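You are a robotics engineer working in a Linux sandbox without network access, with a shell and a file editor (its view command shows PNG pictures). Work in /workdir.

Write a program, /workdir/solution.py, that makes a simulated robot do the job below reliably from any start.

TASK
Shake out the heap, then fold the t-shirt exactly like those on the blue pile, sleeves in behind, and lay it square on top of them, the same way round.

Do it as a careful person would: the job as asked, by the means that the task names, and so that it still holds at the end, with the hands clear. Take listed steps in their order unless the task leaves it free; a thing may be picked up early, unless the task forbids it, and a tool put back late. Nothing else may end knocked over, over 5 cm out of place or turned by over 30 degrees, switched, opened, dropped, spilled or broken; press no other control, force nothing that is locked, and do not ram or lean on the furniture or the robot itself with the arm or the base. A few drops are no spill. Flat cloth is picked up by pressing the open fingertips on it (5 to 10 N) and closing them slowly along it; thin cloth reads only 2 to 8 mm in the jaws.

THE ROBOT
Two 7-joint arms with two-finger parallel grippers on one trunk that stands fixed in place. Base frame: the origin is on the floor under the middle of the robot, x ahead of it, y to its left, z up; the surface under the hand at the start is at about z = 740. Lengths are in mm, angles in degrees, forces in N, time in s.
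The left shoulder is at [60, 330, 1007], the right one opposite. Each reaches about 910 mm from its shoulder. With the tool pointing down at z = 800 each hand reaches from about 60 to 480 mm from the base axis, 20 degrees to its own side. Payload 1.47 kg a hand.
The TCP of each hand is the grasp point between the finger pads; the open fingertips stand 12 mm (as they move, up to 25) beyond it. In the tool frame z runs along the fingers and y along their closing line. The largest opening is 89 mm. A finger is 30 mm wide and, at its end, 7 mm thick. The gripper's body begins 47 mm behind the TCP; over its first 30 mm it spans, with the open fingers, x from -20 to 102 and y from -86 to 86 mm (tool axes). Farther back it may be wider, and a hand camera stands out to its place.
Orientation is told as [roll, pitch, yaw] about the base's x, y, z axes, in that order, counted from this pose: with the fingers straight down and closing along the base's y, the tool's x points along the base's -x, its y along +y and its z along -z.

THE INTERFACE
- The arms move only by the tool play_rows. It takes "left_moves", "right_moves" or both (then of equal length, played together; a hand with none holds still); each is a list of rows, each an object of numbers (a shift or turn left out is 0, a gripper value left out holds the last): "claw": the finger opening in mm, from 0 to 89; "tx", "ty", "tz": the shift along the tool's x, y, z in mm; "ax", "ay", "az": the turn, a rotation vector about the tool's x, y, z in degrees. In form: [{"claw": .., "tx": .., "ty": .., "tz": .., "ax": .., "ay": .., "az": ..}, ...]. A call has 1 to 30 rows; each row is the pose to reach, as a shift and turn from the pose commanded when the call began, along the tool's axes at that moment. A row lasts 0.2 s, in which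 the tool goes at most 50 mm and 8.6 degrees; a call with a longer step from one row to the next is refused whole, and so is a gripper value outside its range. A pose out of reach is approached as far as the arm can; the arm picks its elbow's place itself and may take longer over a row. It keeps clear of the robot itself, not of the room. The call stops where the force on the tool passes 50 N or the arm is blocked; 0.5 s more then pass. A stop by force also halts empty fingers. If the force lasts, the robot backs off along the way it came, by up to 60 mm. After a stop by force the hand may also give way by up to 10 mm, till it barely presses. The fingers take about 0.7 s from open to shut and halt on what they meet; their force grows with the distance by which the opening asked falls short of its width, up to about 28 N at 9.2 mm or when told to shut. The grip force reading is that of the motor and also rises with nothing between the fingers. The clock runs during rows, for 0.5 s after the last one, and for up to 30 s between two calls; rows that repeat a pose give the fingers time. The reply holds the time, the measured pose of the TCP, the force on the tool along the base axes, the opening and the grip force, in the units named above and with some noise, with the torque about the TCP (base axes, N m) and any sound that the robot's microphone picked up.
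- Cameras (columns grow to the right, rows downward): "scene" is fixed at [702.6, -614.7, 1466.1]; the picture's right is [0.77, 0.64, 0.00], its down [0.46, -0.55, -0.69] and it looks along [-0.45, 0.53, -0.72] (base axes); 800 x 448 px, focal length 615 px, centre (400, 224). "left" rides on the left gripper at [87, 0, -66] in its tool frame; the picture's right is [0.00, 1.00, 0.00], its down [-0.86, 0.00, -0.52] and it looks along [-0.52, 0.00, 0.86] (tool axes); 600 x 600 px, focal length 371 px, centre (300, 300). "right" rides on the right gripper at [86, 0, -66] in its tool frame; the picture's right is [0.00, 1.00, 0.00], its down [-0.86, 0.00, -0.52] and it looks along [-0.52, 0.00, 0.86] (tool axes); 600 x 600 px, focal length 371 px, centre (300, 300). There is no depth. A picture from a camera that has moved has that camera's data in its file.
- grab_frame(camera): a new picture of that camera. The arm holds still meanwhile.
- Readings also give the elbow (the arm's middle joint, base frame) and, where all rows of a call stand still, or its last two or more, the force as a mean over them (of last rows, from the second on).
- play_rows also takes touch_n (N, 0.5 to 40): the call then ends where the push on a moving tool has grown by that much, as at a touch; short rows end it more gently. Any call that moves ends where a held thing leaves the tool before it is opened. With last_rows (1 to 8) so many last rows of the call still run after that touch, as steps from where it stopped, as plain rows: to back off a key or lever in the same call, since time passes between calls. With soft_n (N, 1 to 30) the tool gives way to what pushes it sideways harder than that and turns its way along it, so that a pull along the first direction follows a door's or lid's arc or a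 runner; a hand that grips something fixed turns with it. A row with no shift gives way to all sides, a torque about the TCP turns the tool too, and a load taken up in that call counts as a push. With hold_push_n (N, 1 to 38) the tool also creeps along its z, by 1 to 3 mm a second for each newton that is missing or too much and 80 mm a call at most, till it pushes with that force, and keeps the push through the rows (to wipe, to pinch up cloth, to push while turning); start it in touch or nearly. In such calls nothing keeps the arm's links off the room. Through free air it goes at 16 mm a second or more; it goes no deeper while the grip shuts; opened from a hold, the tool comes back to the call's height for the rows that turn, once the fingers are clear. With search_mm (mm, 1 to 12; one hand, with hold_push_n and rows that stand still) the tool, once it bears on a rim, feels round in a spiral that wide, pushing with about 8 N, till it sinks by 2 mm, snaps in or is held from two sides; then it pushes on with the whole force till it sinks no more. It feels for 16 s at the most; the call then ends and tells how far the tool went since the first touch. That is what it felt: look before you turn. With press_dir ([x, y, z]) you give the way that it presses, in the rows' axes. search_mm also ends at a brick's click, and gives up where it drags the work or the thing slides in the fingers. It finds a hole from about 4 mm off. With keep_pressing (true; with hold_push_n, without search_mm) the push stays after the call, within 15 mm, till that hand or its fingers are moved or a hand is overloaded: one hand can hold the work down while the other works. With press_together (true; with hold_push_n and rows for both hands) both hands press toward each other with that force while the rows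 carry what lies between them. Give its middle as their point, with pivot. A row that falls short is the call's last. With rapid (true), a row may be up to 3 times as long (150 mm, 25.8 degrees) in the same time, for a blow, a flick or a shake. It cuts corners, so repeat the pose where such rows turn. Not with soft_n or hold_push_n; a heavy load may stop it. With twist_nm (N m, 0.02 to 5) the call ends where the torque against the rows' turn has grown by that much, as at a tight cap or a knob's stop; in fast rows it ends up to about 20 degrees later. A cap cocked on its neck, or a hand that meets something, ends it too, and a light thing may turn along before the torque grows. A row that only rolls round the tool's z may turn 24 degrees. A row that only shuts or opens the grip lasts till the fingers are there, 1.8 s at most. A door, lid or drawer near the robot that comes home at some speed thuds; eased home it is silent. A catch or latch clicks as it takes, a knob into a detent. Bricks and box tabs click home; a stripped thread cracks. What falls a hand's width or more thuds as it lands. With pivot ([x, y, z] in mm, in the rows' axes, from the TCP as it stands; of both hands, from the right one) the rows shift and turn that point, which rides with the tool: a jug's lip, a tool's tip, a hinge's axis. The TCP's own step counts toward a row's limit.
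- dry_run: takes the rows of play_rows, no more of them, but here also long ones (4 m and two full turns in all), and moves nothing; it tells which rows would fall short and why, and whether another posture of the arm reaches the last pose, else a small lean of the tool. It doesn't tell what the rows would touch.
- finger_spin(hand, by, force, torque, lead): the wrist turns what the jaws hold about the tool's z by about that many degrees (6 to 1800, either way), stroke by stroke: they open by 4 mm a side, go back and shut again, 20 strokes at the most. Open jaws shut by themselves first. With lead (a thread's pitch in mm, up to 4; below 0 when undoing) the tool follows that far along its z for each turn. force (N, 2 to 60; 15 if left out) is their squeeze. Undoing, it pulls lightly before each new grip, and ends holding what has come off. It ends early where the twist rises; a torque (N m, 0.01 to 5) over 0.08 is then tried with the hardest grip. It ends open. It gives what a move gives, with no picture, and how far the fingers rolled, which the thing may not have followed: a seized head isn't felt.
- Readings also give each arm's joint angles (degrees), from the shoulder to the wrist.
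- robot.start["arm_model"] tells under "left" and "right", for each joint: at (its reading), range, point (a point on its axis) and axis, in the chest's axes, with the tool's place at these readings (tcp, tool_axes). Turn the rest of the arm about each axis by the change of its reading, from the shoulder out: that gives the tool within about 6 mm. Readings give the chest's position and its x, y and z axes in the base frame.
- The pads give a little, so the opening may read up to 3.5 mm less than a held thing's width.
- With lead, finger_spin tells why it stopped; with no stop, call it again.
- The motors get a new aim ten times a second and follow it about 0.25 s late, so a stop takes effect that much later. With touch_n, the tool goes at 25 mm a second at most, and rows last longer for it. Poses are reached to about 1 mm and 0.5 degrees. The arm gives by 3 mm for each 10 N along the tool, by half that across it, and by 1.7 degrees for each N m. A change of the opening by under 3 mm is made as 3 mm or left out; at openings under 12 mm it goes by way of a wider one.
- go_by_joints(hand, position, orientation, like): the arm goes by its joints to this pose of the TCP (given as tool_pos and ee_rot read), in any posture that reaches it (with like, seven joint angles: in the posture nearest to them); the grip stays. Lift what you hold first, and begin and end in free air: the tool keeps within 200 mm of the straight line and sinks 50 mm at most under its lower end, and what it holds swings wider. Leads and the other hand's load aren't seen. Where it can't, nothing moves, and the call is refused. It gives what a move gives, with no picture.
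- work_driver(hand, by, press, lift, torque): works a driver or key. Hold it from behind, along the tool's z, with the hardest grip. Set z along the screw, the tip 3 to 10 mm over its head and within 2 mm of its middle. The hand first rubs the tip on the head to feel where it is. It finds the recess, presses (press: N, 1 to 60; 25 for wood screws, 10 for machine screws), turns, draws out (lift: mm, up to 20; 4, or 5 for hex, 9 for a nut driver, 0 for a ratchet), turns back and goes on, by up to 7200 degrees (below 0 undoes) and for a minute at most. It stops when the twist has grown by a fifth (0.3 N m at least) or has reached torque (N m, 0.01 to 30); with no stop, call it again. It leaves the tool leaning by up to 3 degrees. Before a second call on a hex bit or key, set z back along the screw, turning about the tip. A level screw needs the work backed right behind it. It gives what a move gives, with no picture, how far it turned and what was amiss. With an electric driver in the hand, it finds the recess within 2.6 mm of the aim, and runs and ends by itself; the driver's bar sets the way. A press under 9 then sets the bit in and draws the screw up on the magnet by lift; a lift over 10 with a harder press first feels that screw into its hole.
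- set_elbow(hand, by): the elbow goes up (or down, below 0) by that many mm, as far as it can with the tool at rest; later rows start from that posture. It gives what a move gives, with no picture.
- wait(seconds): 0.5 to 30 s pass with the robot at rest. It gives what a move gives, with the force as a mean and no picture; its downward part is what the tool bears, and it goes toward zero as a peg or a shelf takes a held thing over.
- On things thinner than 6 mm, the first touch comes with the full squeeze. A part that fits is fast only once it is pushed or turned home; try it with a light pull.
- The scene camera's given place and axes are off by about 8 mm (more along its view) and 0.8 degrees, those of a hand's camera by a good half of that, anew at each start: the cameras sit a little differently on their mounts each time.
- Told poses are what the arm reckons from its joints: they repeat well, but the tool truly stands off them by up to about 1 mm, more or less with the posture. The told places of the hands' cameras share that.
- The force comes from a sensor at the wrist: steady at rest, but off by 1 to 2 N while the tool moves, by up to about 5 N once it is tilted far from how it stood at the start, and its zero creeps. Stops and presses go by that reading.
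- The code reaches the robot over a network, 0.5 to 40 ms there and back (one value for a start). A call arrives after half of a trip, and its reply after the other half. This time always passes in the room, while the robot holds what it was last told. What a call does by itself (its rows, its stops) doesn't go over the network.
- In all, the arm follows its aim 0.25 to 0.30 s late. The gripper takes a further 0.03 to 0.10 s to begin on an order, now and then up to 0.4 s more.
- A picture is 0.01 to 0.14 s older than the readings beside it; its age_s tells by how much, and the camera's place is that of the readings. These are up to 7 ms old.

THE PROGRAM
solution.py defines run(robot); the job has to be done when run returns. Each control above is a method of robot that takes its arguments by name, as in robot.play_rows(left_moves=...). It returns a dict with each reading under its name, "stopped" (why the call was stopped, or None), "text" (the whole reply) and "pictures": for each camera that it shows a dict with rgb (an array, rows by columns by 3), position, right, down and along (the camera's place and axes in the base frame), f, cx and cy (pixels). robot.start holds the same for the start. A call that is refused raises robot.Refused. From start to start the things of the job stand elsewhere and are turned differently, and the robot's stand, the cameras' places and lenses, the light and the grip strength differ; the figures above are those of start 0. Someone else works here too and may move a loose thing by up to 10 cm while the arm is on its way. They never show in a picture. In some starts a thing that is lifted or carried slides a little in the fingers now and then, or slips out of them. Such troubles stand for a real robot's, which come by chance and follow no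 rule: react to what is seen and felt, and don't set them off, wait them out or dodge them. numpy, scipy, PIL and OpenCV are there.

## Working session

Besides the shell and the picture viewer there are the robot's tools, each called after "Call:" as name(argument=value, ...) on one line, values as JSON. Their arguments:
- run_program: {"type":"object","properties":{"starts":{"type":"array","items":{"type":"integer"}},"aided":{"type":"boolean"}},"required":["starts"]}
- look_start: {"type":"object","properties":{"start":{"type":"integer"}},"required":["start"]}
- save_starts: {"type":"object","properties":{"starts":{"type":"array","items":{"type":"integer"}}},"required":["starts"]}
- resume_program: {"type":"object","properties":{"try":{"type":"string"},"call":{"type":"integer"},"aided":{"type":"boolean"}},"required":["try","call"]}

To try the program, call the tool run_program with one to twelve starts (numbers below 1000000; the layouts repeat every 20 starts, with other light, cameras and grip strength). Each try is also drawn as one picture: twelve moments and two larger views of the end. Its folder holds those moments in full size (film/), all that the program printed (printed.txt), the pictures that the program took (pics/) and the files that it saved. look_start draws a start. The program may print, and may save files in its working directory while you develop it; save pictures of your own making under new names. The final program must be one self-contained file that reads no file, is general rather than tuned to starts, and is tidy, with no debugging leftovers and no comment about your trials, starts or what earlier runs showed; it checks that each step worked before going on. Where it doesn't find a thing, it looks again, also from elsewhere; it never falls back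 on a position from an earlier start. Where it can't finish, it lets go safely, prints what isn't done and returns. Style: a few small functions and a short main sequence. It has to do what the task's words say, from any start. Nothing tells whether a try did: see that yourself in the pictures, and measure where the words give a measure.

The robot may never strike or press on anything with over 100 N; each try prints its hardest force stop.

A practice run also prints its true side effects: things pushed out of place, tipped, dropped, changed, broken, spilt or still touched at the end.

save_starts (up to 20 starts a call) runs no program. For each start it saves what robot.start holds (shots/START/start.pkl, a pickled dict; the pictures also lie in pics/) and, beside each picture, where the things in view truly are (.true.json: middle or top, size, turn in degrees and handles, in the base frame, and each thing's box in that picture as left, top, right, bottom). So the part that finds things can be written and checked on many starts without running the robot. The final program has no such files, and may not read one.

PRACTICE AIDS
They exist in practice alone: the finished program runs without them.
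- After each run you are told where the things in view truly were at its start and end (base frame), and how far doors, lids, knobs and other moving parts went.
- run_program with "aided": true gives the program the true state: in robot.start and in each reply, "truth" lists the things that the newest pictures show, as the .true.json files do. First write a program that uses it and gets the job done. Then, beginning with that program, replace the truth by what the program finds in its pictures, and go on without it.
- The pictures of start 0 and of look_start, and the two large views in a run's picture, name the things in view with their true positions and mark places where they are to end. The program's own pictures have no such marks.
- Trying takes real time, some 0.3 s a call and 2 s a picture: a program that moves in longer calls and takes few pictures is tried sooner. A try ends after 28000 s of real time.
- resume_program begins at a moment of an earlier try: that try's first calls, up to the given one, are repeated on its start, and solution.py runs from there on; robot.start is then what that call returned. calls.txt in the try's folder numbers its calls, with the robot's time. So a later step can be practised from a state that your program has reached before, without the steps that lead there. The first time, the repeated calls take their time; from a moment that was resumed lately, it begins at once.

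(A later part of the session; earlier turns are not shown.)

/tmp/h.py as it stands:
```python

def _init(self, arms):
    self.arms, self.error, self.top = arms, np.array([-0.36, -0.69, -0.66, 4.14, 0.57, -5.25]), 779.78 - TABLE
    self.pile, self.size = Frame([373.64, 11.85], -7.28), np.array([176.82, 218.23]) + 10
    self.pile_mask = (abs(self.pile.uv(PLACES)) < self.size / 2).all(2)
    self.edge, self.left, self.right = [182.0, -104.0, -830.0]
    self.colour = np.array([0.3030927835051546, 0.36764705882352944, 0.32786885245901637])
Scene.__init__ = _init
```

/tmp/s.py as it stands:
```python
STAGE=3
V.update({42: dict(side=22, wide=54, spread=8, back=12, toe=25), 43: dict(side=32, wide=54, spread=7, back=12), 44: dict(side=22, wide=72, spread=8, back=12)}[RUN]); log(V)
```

View /tmp/m.png

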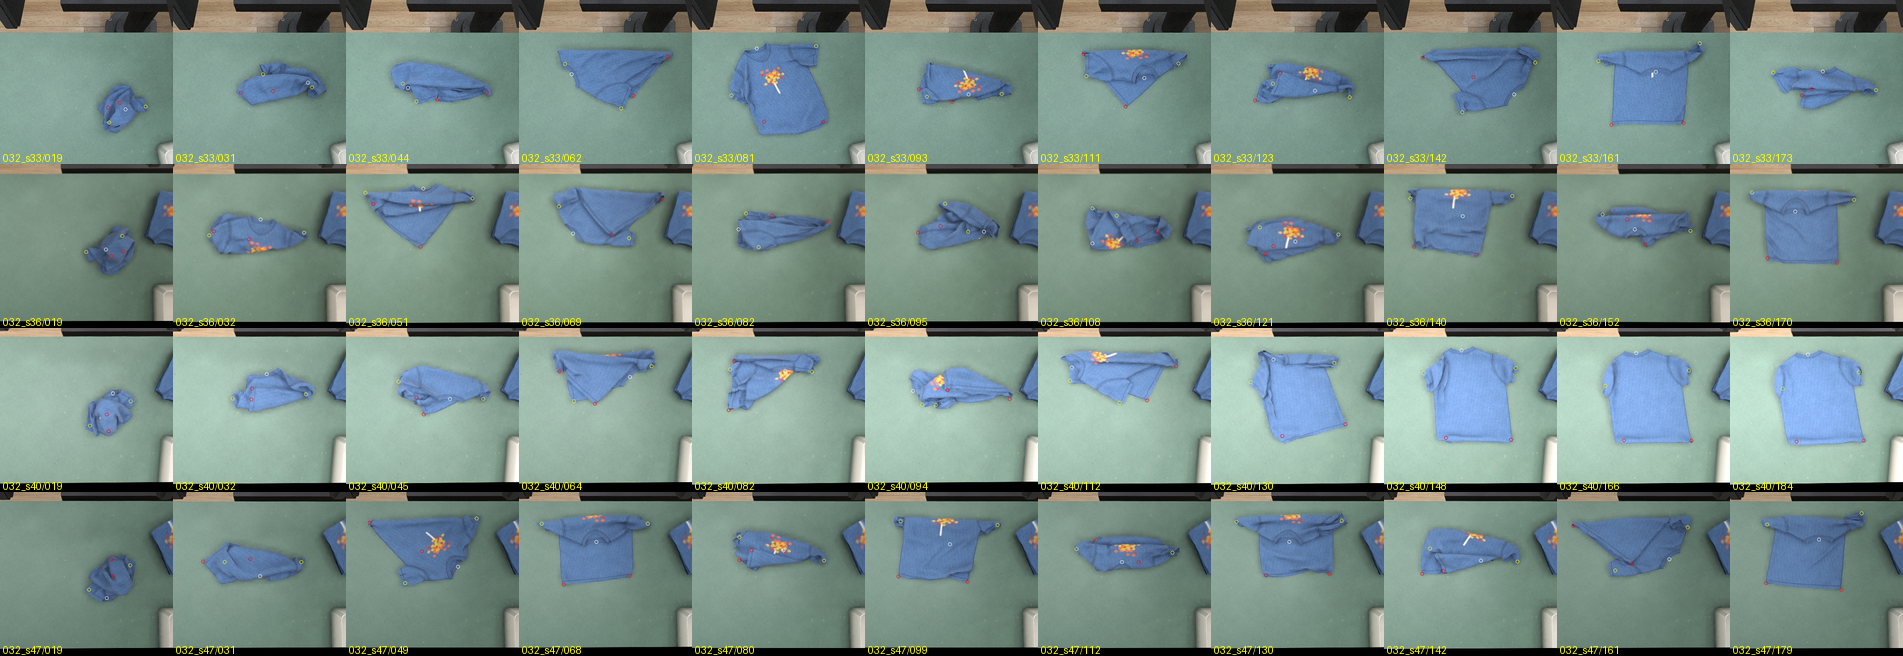

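```bash
cd /workdir; wc -l dev/src/*.py /tmp/x.py /tmp/s.py /tmp/h.py /tmp/v.py; cat dev/src/a_head.py dev/src/b_see.py
```

```text
  115 dev/src/a_head.py
  122 dev/src/b_see.py
  110 dev/src/c_arms.py
   96 dev/src/d_scene.py
  115 dev/src/e_spread.py
  172 dev/src/f_fold.py
   43 dev/src/z_dbg.py
  100 /tmp/x.py
    2 /tmp/s.py
    8 /tmp/h.py
    5 /tmp/v.py
  888 total
"""Shake out a heaped T-shirt, fold it like those on the pile and lay it on top of them.

Places on the table are (x, y) in the base frame; heights (h) are those of the fingertips over the table.
"""
import cv2
import numpy as np
from scipy import ndimage as ndi
from scipy.optimize import least_squares, minimize
from scipy.spatial.transform import Rotation as Rot

HANDS = ("left", "right")
SHOULDER = {"left": np.array([60.0, 330.0, 1007.0]), "right": np.array([60.0, -330.0, 1007.0])}
DOWN = np.diag([-1.0, 1.0, -1.0])
TABLE = 740.0
# Plan views of the table: the place of their first cell, their size in cells, and mm per cell.
ORIGIN, GRID, MM = np.array([150.0, -950.0]), (380, 680), 2.0
# The outline of a T-shirt lying open, as (across, down from the collar).
HALF = [(0, 12), (54, 0), (136, 45), (235, 105), (192, 182), (160, 172), (160, 428)]
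OUTLINE = np.array(HALF + [(-u, v) for u, v in HALF[:0:-1]], float)
BODY, LENGTH = HALF[-1]


class Mishap(Exception):
    """A step did not work."""


class Missed(Mishap):
    """The fingers shut on nothing; the shirt still lies as it did."""


# ---------------------------------------------------------------- geometry

def heading(v):
    return np.degrees(np.arctan2(v[1], v[0]))


def unit(degrees):
    return np.array([np.cos(np.radians(degrees)), np.sin(np.radians(degrees))])


def wrap(angle, period=360):
    return (angle + period / 2) % period - period / 2


def distances(P, xy):
    return np.linalg.norm(P - xy, axis=-1)


class Frame:
    """Axes of a shirt on the table: u runs across it, v away from the collar, whose heading is given."""

    def __init__(self, origin, collar):
        self.origin, self.collar = np.array(origin, float), collar
        self.axes = np.array([unit(collar - 90), -unit(collar)])

    def xy(self, uv):
        return self.origin + np.asarray(uv, float) @ self.axes

    def uv(self, xy):
        return (np.asarray(xy, float) - self.origin) @ self.axes.T


def ori(toward, tilt=0, spin=0):
    """Tool axes with the fingers tilted toward a heading; the camera faces that heading plus the spin."""
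    return Rot.from_euler("ZYZ", [toward, 180 - tilt, 180 - spin], degrees=True).as_matrix()


def to_tips(R):
    """From the TCP to where the shut fingertips meet the table: with their lower corner, if they tilt."""
    return 25 * R[:, 2] - 13 * np.clip(4 * R[2, 0], -1, 1) * R[:, 0]


def tips(xy, h, R):
    """The pose that puts the fingertips h over a place."""
    return np.array([xy[0], xy[1], TABLE + h]) - to_tips(R), R


def outward(hand, xy):
    return heading(xy - SHOULDER[hand][:2])


def in_reach(hand, p, R, limit=622):
    flange = p - 247 * R[:, 2] - SHOULDER[hand]
    along = flange @ R[:, 2]
    return np.hypot(along, np.linalg.norm(flange - along * R[:, 2]) - 76) < limit


def aim(hand, xy, h, face):
    """A pose for carrying: the camera faces the given heading, the tool tilts only as far as reach needs."""
    out = outward(hand, xy)
    for tilt in range(0, 66, 2):
        pose = tips(xy, h, ori(out, tilt, face - out))
        if in_reach(hand, *pose):
            return pose
    raise Mishap(f"a place is out of the {hand} hand's reach")


def pinch_aim(hand, xy, face, least_tilt=0):
    """Tool axes for pinching: both fingertips level, and facing as nearly the given way as reach allows."""
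    out = outward(hand, xy)
    face = out + wrap(face - out)
    for k in np.linspace(0, 1, 6):
        for tilt in range(least_tilt, int(31 + 15 * k), 2):
            R = ori(face + k * (out - face), tilt)
            if in_reach(hand, *tips(xy, 0, R), 628):
                return R
    raise Mishap(f"a part of the shirt is out of the {hand} hand's reach")


def side_by_side(toward, lean=0, roll=0):
    """Tool axes for two hands close together, in a V, both closing along a heading and leaning toward it."""
    turn = Rot.from_rotvec(-np.radians(lean) * np.r_[unit(toward + 90), 0]).as_matrix()
    return {"left": turn @ ori(toward - 90, 32 - roll), "right": turn @ ori(toward + 90, 32 + roll)}


# ---------------------------------------------------------------- pictures

def project(pic, P):
    d = P - pic["position"]
    depth = np.maximum(d @ pic["along"], 1e-6)
    return np.array([pic["cx"] + pic["f"] * (d @ pic["right"]) / depth, pic["cy"] + pic["f"] * (d @ pic["down"]) / depth])


def corrected(pic, error):
    """A picture's data, put right for the turn and shift of the camera on its mount."""
    axes = np.array([pic["right"], pic["down"], pic["along"]])
    right, down, along = Rot.from_rotvec(error[:3], degrees=True).as_matrix() @ axes
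    return dict(pic, position=pic["position"] + error[3:6] @ axes, right=right, down=down, along=along)


PLACES = np.moveaxis(np.indices(GRID), 0, 2) * MM + ORIGIN


def plan_view(pic, h=6.0):
    """The shares of red, green and blue on the level h, as seen from straight above; NaN where unseen."""
    u, v = project(pic, np.dstack([PLACES, np.full(GRID, TABLE + h)])).astype("f4") - 0.5
    rgb = cv2.GaussianBlur(pic["rgb"].astype("f4") + 1, (0, 0), 0.7)
    rgb = cv2.remap(rgb, u, v, cv2.INTER_LINEAR, borderValue=(np.nan,) * 3)
    total = rgb.sum(2, keepdims=True)
    return rgb / np.where(total > 45, total, np.nan)


def print_mask(view):
    return view[..., 0] - view[..., 2] > 0.2


def cloth_mask(view, table):
    """Where the view is bluer than the table's colour, or shows the print."""
    red, green, blue = np.moveaxis(view - table, 2, 0)
    printed = ndi.binary_closing(ndi.binary_dilation(print_mask(view)), iterations=3)
    return ndi.binary_opening(ndi.binary_fill_holes((blue - green > 0.085) | printed))


def marks_on(mask, view):
    """The places on a patch of cloth that are far less blue than the rest of it."""
    blueness = view[..., 2] - view[..., 0]
    return PLACES[ndi.binary_erosion(mask, iterations=3) & (blueness < np.nanmedian(blueness[mask]) / 2)]


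def blobs(mask, least=1500):
    labels, _ = ndi.label(mask)
    return [labels == k for k in np.flatnonzero(np.bincount(labels.ravel()) > least) if k]


def box_of(mask, collar):
    """The frame in the middle of a patch's tightest rectangle, near the given heading, and its size."""
    P = PLACES[mask]
    middle, _, angle = cv2.minAreaRect(P.astype("f4"))
    frame = Frame(middle, collar + wrap(angle - collar, 90))
    return frame, np.ptp(frame.uv(P), axis=0)


def tip_of(P, score):
    """A place just inside the cloth's best-scoring tip, and the heading in which that tip points."""
    end = P[score.argmax()]
    d = distances(P, end)
    return P[d < 32].mean(0), heading(end - P[d < 70].mean(0))


def find_hem(P):
    """The frame in the middle of the hem and half its width, if the lower body lies spread out."""
    best, found = 0.84, None
    for down in range(-100, 101, 10):
        a, b = (P[(P @ unit(down + side)).argmax()] for side in (45, -45))
        half = np.linalg.norm(a - b) / 2
        frame = Frame((a + b) / 2, heading(a - b) + 90)
        u, v = frame.uv(P).T
        inside = np.sum((v > -150) & (v < 5) & (abs(u) < BODY + 5)) * MM ** 2
        overlap = inside / (2 * BODY * 150 + np.sum(v > -150) * MM ** 2 - inside)
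        if 0.85 * BODY < half < 1.1 * BODY and overlap > best:
            best, found = overlap, (frame, half)
    log("hem", best)  #dbg
    return found


def fit_outline(mask, start):
    """The frame that lays the open shirt's outline on the patch, and the misfit along its body."""
    depth = (ndi.distance_transform_edt(~mask) - ndi.distance_transform_edt(mask)) * MM
    ring = np.vstack([np.linspace(a, b, int(distances(a, b) / 8), endpoint=False)
                      for a, b in zip(OUTLINE, np.roll(OUTLINE, -1, 0))])
    ring = ring[ring[:, 1] < LENGTH - 35]  # the hem may be turned under

    def frame(x):
        return Frame(Frame(x[:2], x[2] / 4).xy([0, -LENGTH / 2]), x[2] / 4)

    def misfit(x):
        return ndi.map_coordinates(depth, ((frame(x).xy(ring) - ORIGIN) / MM).T, order=1, mode="nearest")

    x = np.r_[start.xy([0, LENGTH / 2]), 4 * start.collar]
    for softness in (20, 6):
        simplex = x + np.vstack([np.zeros(3), 20 * np.eye(3)])
        x = minimize(lambda x: np.log1p((misfit(x) / softness) ** 2).mean(), x, method="Nelder-Mead",
                     options=dict(initial_simplex=simplex, xatol=0.3, fatol=1e-4)).x
    body = (abs(ring[:, 0]) < 110) | (ring[:, 1] > 230)
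    log("fit", frame(x).origin, frame(x).collar, np.percentile(abs(misfit(x)[body]), [50, 80, 90, 95, 100]))  #dbg
    return frame(x), np.percentile(abs(misfit(x)[body]), 90)


def fit_left_fold(mask, start, width):
    """The frame of a strip that wide along the patch's folded left edge, and how crooked that edge is."""
    U = start.uv(PLACES[mask])
    edge = np.array([(extent(U, 1, v - 8, v + 8), v) for v in range(70, 390, 20)])
    slope, offset = np.polyfit(edge[:, 1], edge[:, 0], 1)
    frame = Frame(start.xy([offset - width / 2, 0]), start.collar + np.degrees(np.arctan(slope)))
    frame = Frame(frame.xy([0, frame.uv(PLACES[mask])[:, 1].min()]), frame.collar)
    return frame, np.ptp(frame.uv(start.xy(edge))[:, 0])


def extent(U, side, v0, v1):
    """How far the cloth reaches to one side between two distances from the collar."""
    return (side * U[(U[:, 1] > v0) & (U[:, 1] < v1), 0]).max(initial=0)


def length_at(U, u):
    return U[abs(U[:, 0] - u) < 10, 1].max(initial=0)
```

```bash
cd /workdir; cat dev/src/c_arms.py dev/src/d_scene.py
```

```text
# ---------------------------------------------------------------- arms

class Arms:
    def __init__(self, robot):
        self.robot, self.last = robot, robot.start

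    def pose(self, hand):
        turn = Rot.from_euler("xyz", self.last[hand + "_ee_rot"], degrees=True).as_matrix()
        return np.array(self.last[hand + "_tool_pos"], float), turn @ DOWN

    def tip(self, hand):
        p, R = self.pose(hand)
        return p + to_tips(R) - [0, 0, TABLE]

    def holds(self, hand):
        return 1 < self.last[hand + "_gripper_width"] < 25

    def check_hold(self, hands):
        if not all(map(self.holds, hands)):
            raise Mishap("the shirt slipped out of the fingers")

    def call(self, control, **arguments):
        try:
            self.last = control(**arguments)
        except self.robot.Refused as refusal:
            raise Mishap(f"a move was refused: {refusal}") from refusal

    def travel(self, hand, p, R):
        """Go by the joints, into the plain elbow-up posture."""
        turn = Rot.from_matrix(R @ DOWN).as_euler("xyz", degrees=True)
        self.call(self.robot.go_by_joints, hand=hand, position=p.tolist(), orientation=turn.tolist(), like=[0, 0, 0, 80, 0, 80, 0])
        note(self, "joints", [hand])  #dbg

    def play(self, paths, claw=None, **how):
        """Play a list of poses for each hand, a row a pose, with one opening for all rows or one for each."""
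        count = max(map(len, paths.values()))
        claws = np.empty((count, 0)) if claw is None else np.broadcast_to(claw, count)[:, None]
        for first in range(0, count, 30):
            moves = {}
            for hand, path in paths.items():
                p0, R0 = self.pose(hand)
                rows = [[*(p - p0) @ R0, *Rot.from_matrix(R0.T @ R).as_rotvec(degrees=True), *opening]
                        for (p, R), opening in list(zip(path, claws))[first:first + 30]]
                moves[hand + "_moves"] = [dict(zip(("tx", "ty", "tz", "ax", "ay", "az", "claw"), map(float, row))) for row in rows]
            self.call(self.robot.play_rows, **moves, **how)
            note(self, " ".join(how) + ("" if claw is None else f" claw{claw}"), list(paths))  #dbg
            if self.last["stopped"] and "touch_n" in how:
                return
            if self.last["stopped"]:
                raise Mishap(self.last["stopped"])

    def move(self, ways, step=44, slack=15, **how):
        """Move the hands together through their lists of poses, in straight lines."""
        now = {hand: self.pose(hand) for hand in ways}
        paths = {hand: [] for hand in ways}
        for poses in zip(*ways.values()):
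            goal = dict(zip(ways, poses))
            shift = {hand: goal[hand][0] - now[hand][0] for hand in ways}
            turn = {hand: Rot.from_matrix(now[hand][1].T @ goal[hand][1]).as_rotvec() for hand in ways}
            n = 1 + int(max(max(np.linalg.norm(shift[hand]) / step, np.linalg.norm(turn[hand]) / np.radians(7.3)) for hand in ways))
            for hand, (p, R) in now.items():
                paths[hand] += [(p + shift[hand] * k / n, R @ Rot.from_rotvec(turn[hand] * k / n).as_matrix()) for k in range(1, n + 1)]
            now = goal
        self.play(paths, **how)
        if "touch_n" not in how and any(distances(self.pose(hand)[0], now[hand][0]) > slack for hand in ways):
            log("SHORT", [l for l in self.last["text"].splitlines() if "short" in l], [self.last[h + "_joint angles"] for h in ways])  #dbg
            raise Mishap("a hand fell short of its aim")

    def move_both(self, poses, **how):
        self.move({hand: [pair[hand] for pair in poses] for hand in HANDS}, **how)

    def park(self, hand, pose):
        """Go to a pose in free air with open fingers, and there untwist the arm if its posture has drifted."""
        self.move({hand: [pose]}, slack=60, claw=89)
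        if abs(self.last[hand + "_joint angles"][2]) > 80:
            log("UNTWIST", hand, self.last[hand + "_joint angles"])  #dbg
            self.travel(hand, *pose)
            log("UNTWISTED", hand, self.last[hand + "_joint angles"])  #dbg

    def shift(self, shifts, **how):
        self.move({hand: [(self.pose(hand)[0] + d, self.pose(hand)[1])] for hand, d in shifts.items()}, **how)

    def grip(self, hands, claw, **how):
        self.play({hand: [self.pose(hand)] for hand in hands}, claw, **how)

    def pinch(self, goals, opening, above=40):
        """Press the open fingertips on the cloth at each hand's place, and shut them along it."""
        for hand, (xy, R) in reversed(goals.items()):
            h = above + 40 if in_reach(hand, *tips(xy, above + 40, R), 635) else above
            self.move({hand: [tips(xy, h, R)]}, claw=opening)
        self.move({hand: [tips(xy, above, R)] for hand, (xy, R) in goals.items()})
        for hand, (xy, R) in goals.items():
            self.move({hand: [tips(xy, -15, R)]}, touch_n=3)
            self.grip([hand], 0, hold_push_n=7, press_dir=(-R[2]).tolist())
        if any(self.last[hand + "_grasp_force"] < 15 for hand in goals):
            self.grip(goals, 0)
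        if not all(map(self.holds, goals)):
            self.let_go(goals)
            raise Missed("the fingers did not get hold of the shirt")

    def shake(self, hands, times, drop=120):
        poses = {hand: self.pose(hand) for hand in hands}
        self.play({hand: ([(p - [0, 0, drop], R)] * 2 + [(p, R)] * 2) * times for hand, (p, R) in poses.items()}, rapid=True)
        self.check_hold(hands)

    def let_go(self, hands, opening=36):
        self.grip(hands, opening)
        self.shift({hand: ([0, 0, 40] - 50 * self.pose(hand)[1][:, 2]) * (self.tip(hand)[2] < 200) for hand in hands}, slack=60)


# ---------------------------------------------------------------- the table and what is on it

class Scene:
    """Finds the pile, the free part of the table and the shirt with the right hand's camera."""

    def __init__(self, arms):
        self.arms, self.error = arms, np.zeros(6)
        arms.travel("left", *tips((300, 520), 340, ori(30, 10)))
        arms.travel("right", *tips((408, -150), 565, ori(0, 20)))
        self.top = 40.0
        self.find_pile([(408, -150), (408, -20), (408, -350)])
        self.calibrate()
        self.find_pile([(408, min(self.pile.origin[1] - 170, -40)), (408, -150), (408, -20)])
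        self.find_room()

    def look(self, xy, h=565, R=ori(0, 20)):
        self.arms.park("right", tips(xy, h, R))
        got = self.arms.robot.grab_frame(camera="right")
        keep(got, corrected(got["pictures"]["right"], self.error), h)  #dbg
        return corrected(got["pictures"]["right"], self.error)

    def find_pile(self, viewpoints):
        """The pile is the squarest blue patch of a folded shirt's size that has a print on top."""
        for xy in viewpoints:
            pic = self.look(xy)
            top, foot = plan_view(pic, self.top), plan_view(pic, 0)
            self.colour = np.nanmedian(foot[60:280], axis=(0, 1))
            best = 0.72
            for patch in blobs(cloth_mask(top, self.colour) & cloth_mask(foot, self.colour)):
                printed = PLACES[patch & print_mask(top)]
                if len(printed) > 300 and not np.isnan(top[ndi.binary_dilation(patch, iterations=3)]).any():
                    frame, size = box_of(patch, heading(PLACES[patch].mean(0) - printed.mean(0)))
                    fill = patch.sum() * MM ** 2 / size.prod()
                    log("pile?", frame.origin, frame.collar, size, fill)  #dbg
                    if fill > best and 150 < size.min() and size.max() < 300:
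                        best, self.pile, self.size, self.pile_mask = fill, frame, size + 10, patch
            if best > 0.72:
                return
        raise Mishap("the pile was not found")

    def calibrate(self):
        """Find how the camera sits on its mount, and the pile's height, from several views of its print."""
        middle, views = self.pile.origin, []
        near = np.array([middle[0] - 20, min(middle[1], 80)])
        for face, tilt, h, dy in ((-40, 25, 300, 0), (40, 25, 300, 0), (120, 25, 300, -50), (40, 10, 450, -100)):
            pic = self.look(near + [0, dy], h, ori(face, tilt))
            printed = PLACES[print_mask(plan_view(pic, self.top)) & (distances(PLACES, middle) < 115)]
            if len(printed) > 300:
                views.append((pic, project(pic, np.r_[printed.mean(0), TABLE + self.top]), len(printed)))
        whole = 0.85 * max((area for _, _, area in views), default=0)
        views = [(pic, pixel) for pic, pixel, area in views if area > whole]

        def misfit(x):
            errors = [(project(corrected(pic, x), x[6:]) - pixel) / 0.4 for pic, pixel in views]
            return np.r_[np.ravel(errors), x[:3] / 0.5, x[3:6] / 5]

        if len(views) >= 3:
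            fit = least_squares(misfit, np.r_[np.zeros(6), middle, TABLE + self.top])
            log("calibration", len(views), fit.x, fit.cost)  #dbg
            if fit.cost < 25:
                self.error, self.top = fit.x[:6], fit.x[8] - TABLE

    def find_room(self):
        """The table's near edge, and how far it is free to the left and to the right of the heap."""
        x, y = np.moveaxis(PLACES, 2, 0)
        self.left = y[self.pile_mask].min() - 18
        view = plan_view(self.look((408, min(self.left - 280, -300))), 0)
        bare = distances(view, self.colour) < 0.035
        self.edge = x[:, 0][np.argmax(bare[:, (y[0] < self.left) & (y[0] > self.left - 500)].mean(1) > 0.5)]
        other = ~bare & ~np.isnan(view[..., 0]) & (x > self.edge + 20) & (x < self.edge + 520)
        self.right = self.left - 850
        cloth = blobs(cloth_mask(view, self.colour) & (y < self.left) & (y > self.left - 600))
        for thing in blobs(ndi.binary_opening(other & ~ndi.binary_dilation(sum(cloth, np.zeros(GRID)), iterations=12), iterations=2), 150):
            if y[thing].mean() > self.left - 300:
                self.left = min(self.left, y[thing].min())
            else:
                self.right = max(self.right, y[thing].max())
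        log("room", self.edge, self.left, self.right)  #dbg

    def shirt(self, aside=270, h=6):
        """The patch that the shirt covers on the level h, and the places where its print shows."""
        self.arms.park("left", tips((380, self.left + 330), 340, ori(-15, 10)))
        room = (PLACES[..., 0] > self.edge - 20) & (PLACES[..., 1] > self.right + 10)
        for dy in (aside, 150, 450):
            view = plan_view(self.look((self.edge + 218, min(self.left - dy, -140))), h)
            patches = sorted(blobs(cloth_mask(view, self.colour) & room), key=lambda patch: np.sum(patch & ~self.pile_mask))
            for patch in patches[:-1]:
                if (patch & self.pile_mask).any():
                    self.pile_mask, self.left = patch, min(self.left, PLACES[patch][:, 1].min())
            rest = blobs(patches[-1] & ~ndi.binary_dilation(self.pile_mask, iterations=5)) if patches else []
            if rest:
                mask = max(rest, key=np.sum)
                return mask, marks_on(mask, view)
        raise Mishap("the shirt was not found")
```

```bash
cd /workdir; cat dev/src/e_spread.py dev/src/f_fold.py dev/src/z_dbg.py
```

```text
# ---------------------------------------------------------------- shaking out

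def string_out(arms, scene, xy, points_to, above=45):
    """Hang the shirt up by one tip, shake it and draw it out along the table; returns where that tip ends."""
    out = outward("right", xy)
    face = out + wrap(points_to - out, 180)
    arms.pinch({"right": (xy, pinch_aim("right", xy, face))}, 50, above)
    x, y = scene.edge + 260, min(scene.left - 70, -130)
    start = max(y - 490, scene.right + 130)
    arms.move({"right": [aim("right", xy, 250, face), aim("right", np.array([x, y - 280]), 560, -30)]})
    arms.shake(["right"], 2)
    arms.move({"right": [aim("right", np.array([x, y]), h, -30) for y, h in ((start, 540), (y - 330, 340), (y, 30))]})
    arms.let_go(["right"])
    return np.array([x, y])


def spanned(x, y, h, half):
    return {hand: aim(hand, np.array([x, y + side * half]), h, -90) for hand, side in zip(HANDS, (1, -1))}


def stretch_out(arms, scene, ends, opening=50):
    """Shake the shirt by two places (the left hand's first) and lay it down; returns where they end.

    If the taut span is that of the hem, it is laid away from the robot, else toward it.
    """
    face = heading(ends[1] - ends[0])
    arms.pinch({hand: (xy, pinch_aim(hand, xy, face)) for hand, xy in zip(HANDS, ends)}, opening)
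    x, y, half = scene.edge, scene.left - 280, min(0.47 * distances(*ends), 185)
    lifted = {hand: aim(hand, 0.85 * xy + 0.15 * np.mean(ends, 0), 130, face) for hand, xy in zip(HANDS, ends)}
    arms.move_both([lifted, spanned(x + 260, y, 490, half)])
    arms.shake(HANDS, 1)
    arms.shift({"left": [0, 265 - half, 0], "right": [0, half - 265, 0]}, touch_n=2.5)
    half = (arms.tip("left") - arms.tip("right"))[1] / 2 - 4
    log("SPAN", 2 * half)  #dbg
    arms.move_both([spanned(x + 260, y, 490, half - 6)])
    arms.shake(HANDS, 1)
    if abs(half - (BODY - 15)) < 15:
        y, way = scene.left - 238, ((10, 470), (10, 395), (432, 15))
    else:
        way = (450, 370), (330, 240), (110, 25)
    arms.move_both([spanned(x + dx, y, h, half) for dx, h in way])
    arms.let_go(HANDS)
    return np.array([[x + way[-1][0], y + side * half] for side in (1, -1)])


def next_ends(P, held):
    """After a stretch along a diagonal: the corner that hung down, with its neighbour along the hem or the shoulders."""
    apex = tip_of(P, P[:, 0])[0]
    ends = [tip_of(P, P @ [-0.3, side])[0] for side in (1, -1)]
    thin, thick = sorted(ends, key=lambda end: np.sum(distances(P, end) < 110))
    chord = Frame(thin, heading(thin - apex))
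    U = chord.uv(P) * [-np.sign(chord.uv(thick)[0]), 1]
    bulge = [U[abs(U[:, 1] - v) < 6, 0].max(initial=-99) for v in np.linspace(0.3, 1, 8) * distances(thin, apex)]
    log("chord", distances(thin, apex), bulge)  #dbg
    along_hem = 1.1 * BODY < distances(thin, apex) < 2 * BODY and 0 < min(bulge) and max(bulge) < 35
    return sorted([thin if along_hem else thick, apex], key=lambda xy: xy @ unit(-80))


def lies_open(mask):
    """The shirt's frame, if it lies open with its collar toward the robot."""
    frame, misfit = fit_outline(mask, Frame(PLACES[mask].mean(0) - [LENGTH / 2, 0], 180))
    U = frame.uv(PLACES[mask])
    sleeves = [extent(U, side, 85, 115) for side in (1, -1)]
    lengths = [length_at(U, u) for u in (-130, 0, 130)]
    log("open", misfit, sleeves, lengths)  #dbg
    return frame if misfit < 12 and min(sleeves) > BODY + 10 and LENGTH - 35 < min(lengths) and np.ptp(lengths) < 25 else None


def take_hem(arms, scene, P, marks, frame, half):
    """Stretch the shirt by its hem so that it lands face down; if the hands can't take it so, turn it first."""
    side = -1 if np.sum(frame.uv(marks)[:, 1] > -255) > 10 else 1  # the side that the left hand has to hold
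    ends = frame.xy([[side * (half - 14), -10], [side * (14 - half), -10]])
    log("HEM side", side, frame.uv(marks)[:, 1].max(initial=-999), len(marks))  #dbg
    if abs(wrap(heading(ends[0] - ends[1]) - 75)) < 90 and distances(ends[0], SHOULDER["left"][:2]) < 845:
        return "hem", stretch_out(arms, scene, ends, 40)
    return "string", string_out(arms, scene, *tip_of(P, frame.uv(P) @ [side, -0.3]))


def shake_out(arms, scene):
    """Regrasp and shake the shirt until it lies open and face down, with its collar toward the robot."""
    done, held = [None], None
    for _ in range(STEPS):
        mask, marks = scene.shirt()
        P = PLACES[mask]
        stretched = done[-1] in ("stretch", "restretch", "hem")
        frame = lies_open(mask) if stretched and len(marks) < 100 else None
        if frame:
            return frame
        hem = find_hem(P) if stretched and done[-3:] != ["hem"] * 3 else None
        log("STATE", done[-1], len(marks) > 100, hem and (hem[0].origin.round(), round(hem[0].collar), round(hem[1])))  #dbg
        far = tip_of(P, distances(P, P.mean(0) if held is None else np.mean(np.atleast_2d(held), 0)))
        try:
            if hem:
                step, held = take_hem(arms, scene, P, marks, *hem)
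            elif done[-1] == "string" and distances(far[0], held) > 330:
                step, held = "stretch", stretch_out(arms, scene, [tip_of(P, distances(P, far[0]))[0], far[0]])
            elif done[-1] in ("stretch", "hem") and held[0, 0] < P[:, 0].mean():
                step, held = "restretch", stretch_out(arms, scene, next_ends(P, held))
            else:
                step, held = "string", string_out(arms, scene, *far, 45 if done[-1] else 70)
        except Mishap as trouble:
            log("MISHAP", trouble)  #dbg
            put_down(arms, scene)
            step, held = "mishap", None
        done.append(step)
    raise Mishap("the shirt does not come to lie open")


def put_down(arms, scene):
    """Open both hands; what hangs from them is first lowered onto the free part of the table."""
    if any(arms.holds(hand) and arms.tip(hand)[2] > 120 for hand in HANDS):
        arms.move_both([spanned(scene.edge + 260, scene.left - 290, h, 110) for h in (470, 90)])
    arms.let_go(HANDS)


# ---------------------------------------------------------------- folding and stacking

def arch(frame, start, end, R, rise):
    """Poses that carry a pinched (u, v) over to another, where they end that much higher."""
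    start, end = np.array(start, float), np.array(end, float)
    return [tips(frame.xy(start + (end - start) * (1 - np.cos(t)) / 2), rise * t / np.pi + 0.4 * distances(start, end) * np.sin(t), R)
            for t in np.linspace(0, np.pi, 9)[1:]]


def tuck_sleeve(arms, scene, frame, U, side):
    """Turn a sleeve over onto the back, so that the side has a straight edge."""
    u = extent(U, side, 70, 180)
    v = np.clip(U[side * U[:, 0] > u - 25, 1].mean(), 110, 135)
    u -= 18 + max(frame.xy([side * (u - 18), v])[1] - (scene.left - 22), 0)
    start, end = (side * u, v), (side * (BODY - 52), v)
    R = pinch_aim("right", frame.xy(start), frame.collar - 180)
    arms.pinch({"right": (frame.xy(start), R)}, 32)
    arms.move({"right": arch(frame, start, end, R, 14)}, step=20)
    arms.let_go(["right"], 24)


def pull_needed(scene, frame, width):
    """How far the shirt has to come to the left for the left hand to reach what it holds later."""
    room = scene.left - width / 2 - 25 - frame.xy([0, 108])[1]
    pull = 0
    while pull < room and distances(frame.xy([[pull - 180, 108], [pull + 40, 408]]), SHOULDER["left"][:2]).max() > 820:
        pull += 5
    return pull


def fold_side(arms, scene, guess, side, width):
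    """Fold the left (1) or right (-1) side with its sleeve over onto the back; returns the shirt's frame."""
    for tucks in range(3):
        mask, _ = scene.shirt(scene.left - guess.origin[1])
        frame, misfit = fit_outline(mask, guess) if side > 0 else fit_left_fold(mask, guess, width)
        U = frame.uv(PLACES[mask])
        log("side", side, frame.origin, frame.collar, misfit, [round(extent(U, side, v, v + 20)) for v in range(30, 420, 40)])  #dbg
        if misfit > 20 or abs(extent(U, side, 240, 300) - BODY) > 25:
            raise Mishap("the shirt does not lie straight for folding")
        if extent(U, side, 70, 180) < BODY + 20 or tucks == 2:
            break
        tuck_sleeve(arms, scene, frame, U, side)
    v = length_at(U, side * (BODY - 30)) - 20
    hem, sleeve = (extent(U, side, v - 18, v + 7) - 8, v), (extent(U, side, 100, 130) - 16, 114)
    grasps = {"left": hem, "right": sleeve} if side > 0 else {"left": sleeve, "right": hem}
    # What the fingers gather up at the hem is lost to the flap, while the sleeve's bulk pushes the fold outward.
    lines = {hand: width / 2 + (16 if grasps[hand] is hem else -8) for hand in HANDS}
    pulled = Frame(frame.xy([pull_needed(scene, frame, width) if side > 0 else 0, 0]), frame.collar)
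    goals, ways = {}, {}
    for hand, (u, v) in grasps.items():
        start, end = (side * u, v), (side * (2 * lines[hand] - u), v)
        if hand == "left":
            far = max(frame.xy(start), pulled.xy(end), key=lambda xy: distances(xy, SHOULDER[hand][:2]))
            R = pinch_aim(hand, far, outward(hand, far), 30 * (side < 0))
        else:
            R = pinch_aim(hand, frame.xy(start), frame.collar - 180)
        h = 0.8 * (u - lines[hand]) + 5
        taut = (side * (u - h * h / 200), v)  # where the cloth, rising to the hand, just reaches
        goals[hand] = frame.xy(start), R
        ways[hand] = [tips(frame.xy(taut), h, R), tips(pulled.xy(taut), h, R)] + arch(pulled, start, end, R, 10 if grasps[hand] is hem else 17)[3:]
    log("fold", side, grasps, pulled.origin)  #dbg
    arms.pinch(goals, 28)
    arms.move(ways, step=20)
    arms.check_hold(HANDS)
    arms.let_go(HANDS, 28)
    return pulled


def folded_box(scene, size, h):
    """The frame and size of the partly folded shirt, which has to be about as large as given."""
    mask, _ = scene.shirt(130, h)
    frame, found = box_of(mask, 180)
    U = frame.uv(PLACES[mask])
    log("box", frame.origin, frame.collar, found, mask.sum() * MM ** 2 / found.prod(), [(round(extent(U, 1, v, v + 20)), round(extent(U, -1, v, v + 20))) for v in np.arange(-found[1] / 2 + 30, found[1] / 2 - 15, 60)])  #dbg
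    if np.abs(found - size).max() > 35:
        raise Mishap("a fold did not come out at the size of those on the pile")
    return frame, U, found[1] / 2


def end_corners(U, end, inside):
    """The (u, v) at which the hands hold the two corners of the folded shirt's far end."""
    return {hand: (side * (extent(U, side, end - 45, end - 15) - 16), end - inside) for hand, side in zip(HANDS, (1, -1))}


def fold_half(arms, scene, size):
    """Carry the hem over toward the collar, so far that the shirt is as long as those on the pile."""
    frame, U, end = folded_box(scene, (size[0], LENGTH), 8)
    corners = end_corners(U, end, 10)
    R = {hand: pinch_aim(hand, frame.xy(corners[hand]), frame.collar + 90 * side, 30) for hand, side in zip(HANDS, (1, -1))}
    arms.pinch({hand: (frame.xy(corners[hand]), R[hand]) for hand in HANDS}, 40)
    way = 2 * (2 * end - 30 - size[1])
    arms.move({hand: [tips(frame.xy([u, v - way / 8]), way / 6, R[hand])] + arch(frame, (u, v), (u, v - way), R[hand], 24)[2:]
               for hand, (u, v) in corners.items()}, step=25)
    arms.check_hold(HANDS)
    arms.let_go(HANDS, 30)


def stack(arms, scene, size):
    """Lift the folded shirt by its fold and lay it, collar first and front up, on the pile."""
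    arms.park("left", tips((300, 520), 340, ori(30, 10)))
    scene.find_pile([(408, min(scene.pile.origin[1] - 170, -40)), (408, -150), (408, -20)])
    frame, U, end = folded_box(scene, size, 14)
    places = end_corners(U, end, 11)
    pile, top, hang, stop = scene.pile, scene.top, 2 * end - 15, end - 25
    roll = np.clip((pile.origin[1] - 30) / 7, -5, 15)
    tools = side_by_side(frame.collar - 180, 0, roll)
    arms.pinch({hand: (frame.xy(places[hand]), tools[hand]) for hand in HANDS}, 44)

    def lifting(v, h):
        return {hand: tips(frame.xy([places[hand][0], v]), h, tools[hand]) for hand in HANDS}

    def laying(v, h, lean=0):
        return {hand: tips(pile.xy([-places[hand][0], v]), top + h, R) for hand, R in side_by_side(pile.collar, lean, roll).items()}

    first = stop - 14 - hang
    up = [lifting(end - 11 - hang * (1 - np.cos(t)), hang * np.sin(t)) for t in np.radians([30, 60, 85])]
    arms.move_both(up + [lifting(end - hang, top + hang + 40), laying(first, hang + 40)], step=25)
    arms.check_hold(HANDS)
    arms.move_both([laying(first, hang + 5), laying(stop - 30, V["h"] + 5, 8), laying(stop, V["h"], 8)], step=20)
    arms.check_hold(HANDS)
    away = [laying(stop + k * V["back"] / 6, V["h"], 8 - k * V["back"] / 30) for k in range(1, 7)]
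    arms.play({hand: [pair[hand] for pair in away] for hand in HANDS}, V["claws"])
    arms.let_go(HANDS, V["claws"][-1])
    arms.move_both([laying(0, 170)], slack=100)


def check_stack(arms, scene):
    """Seen from above, nothing may stand out from the pile, and the print has to lie along its middle."""
    arms.park("left", tips((300, 520), 340, ori(30, 10)))
    pic = scene.look((scene.pile.origin[0] - 20, min(scene.pile.origin[1], 80)), 420, ori(0, 20))
    view = plan_view(pic, scene.top + 12)
    near = max(blobs(cloth_mask(view, scene.colour)), key=lambda patch: np.sum(patch & scene.pile_mask))
    cloth = near & ~ndi.binary_dilation(scene.pile_mask, iterations=4)
    beyond = (abs(scene.pile.uv(PLACES[cloth])) - scene.size / 2).max(initial=0)
    printed = scene.pile.uv(PLACES[print_mask(plan_view(pic, scene.top + 25)) & near])
    U = scene.pile.uv(PLACES[cloth_mask(view, scene.colour) & near])  #dbg
    log("CHECK", beyond, U.min(0), U.max(0), len(printed), len(printed) and printed.mean(0), scene.size)  #dbg
    log("RESULT", result(scene.pile))  #dbg
    if beyond > 25 or len(printed) < 300 or abs(printed[:, 0].mean()) > 25:
        raise Mishap("the shirt does not lie square on the pile")


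def with_retries(step, *args):
    """Do a step, looking anew and trying again while the fingers miss the cloth."""
    for _ in range(2):
        try:
            return step(*args)
        except Missed:
            log("MISSED")  #dbg
            pass
    return step(*args)


def run(robot):
    arms = Arms(robot)
    scene = Scene(arms)
    size = scene.size - [8, 0]
    for _ in range(2):
        try:
            frame = shake_out(arms, scene)
            for side in (1, -1):
                frame = with_retries(fold_side, arms, scene, frame, side, size[0])
            with_retries(fold_half, arms, scene, size)
            with_retries(stack, arms, scene, size)
            check_stack(arms, scene)
            return
        except Mishap as trouble:
            log("RESTART", trouble)  #dbg
            put_down(arms, scene)
            return  #dbg




import time, builtins, traceback
_log = open("log.txt", "w", buffering=1)
_S = dict(n=0, t0=time.time(), truth=None)
def _r(v):
    if isinstance(v, (np.ndarray, float, np.floating)): return np.round(v, 2).tolist()
    if isinstance(v, (list, tuple)): return [_r(x) for x in v]
    if isinstance(v, dict): return {k: _r(x) for k, x in v.items()}
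    return v
def log(*a):
    builtins.print(*map(_r, a), file=_log)
def note(arms, what, hands):
    l = arms.last
    _S["n"] += 1
    log(f"#{_S['n']} [{time.time()-_S['t0']:.0f}s {l['time_s']:.0f}] {what} {str(l['stopped'] or '')[:110].replace('the force on the tool changed by as much as was asked','touch')}", *[f"| {h[0]} {arms.tip(h).round().astype(int).tolist()} F{l[h+'_wrist_force']} w{l[h+'_gripper_width']} g{l[h+'_grasp_force']:.0f} j{l[h+'_joint angles'][6]:.0f}" for h in hands])
def keep(got, pic, h):
    _S["n"] += 1
    t = next((t for t in got.get("truth") or [] if "own_corners" in t), None)
    _S["truth"] = got.get("truth")
    log(f"#{_S['n']} look", t and (t["own_corners"], t["neck"], t["lies_open"], t["top_z"]))
    u, v = project(pic, np.dstack([PLACES, np.full(GRID, TABLE + (6 if h > 500 else 45))])).astype("f4") - 0.5
    out = cv2.remap(pic["rgb"], u, v, cv2.INTER_LINEAR)
    cv2.imwrite(f"raw_{_S['n']:03d}.png", out[..., ::-1])
    if t:
        for k, p in enumerate(t["own_corners"] + [t["neck"]]):
            i, j = ((np.array(p[:2]) - ORIGIN) / MM).astype(int)
            cv2.circle(out, (int(j), int(i)), 4, [(255, 0, 0), (255, 0, 0), (255, 255, 0), (255, 255, 0), (255, 255, 255)][k], 1)
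    cv2.imwrite(f"plan_{_S['n']:03d}.png", out[..., ::-1])
def result(pile):
    T = _S["truth"] or []
    t = next((t for t in T if "own_corners" in t), None)
    p = max((t for t in T if t["name"].startswith("folded")), key=lambda t: t["centre"][2], default=None)
    if not (t and p): return T
    f = Frame(p["centre"][:2], p["yaw"] + 90)
    return dict(corners=f.uv(np.array(t["corners"])[:, :2]).round(), neck=f.uv(t["neck"][:2]).round(), own=f.uv(np.array(t["own_corners"])[:, :2]).round(), top=t["top_z"], est=[f.uv(pile.origin).round(), round(wrap(pile.collar - f.collar))])
_run = run
def run(robot):
    try:
        _run(robot)
    except Exception:
        log(traceback.format_exc())
        print("EXC")
```

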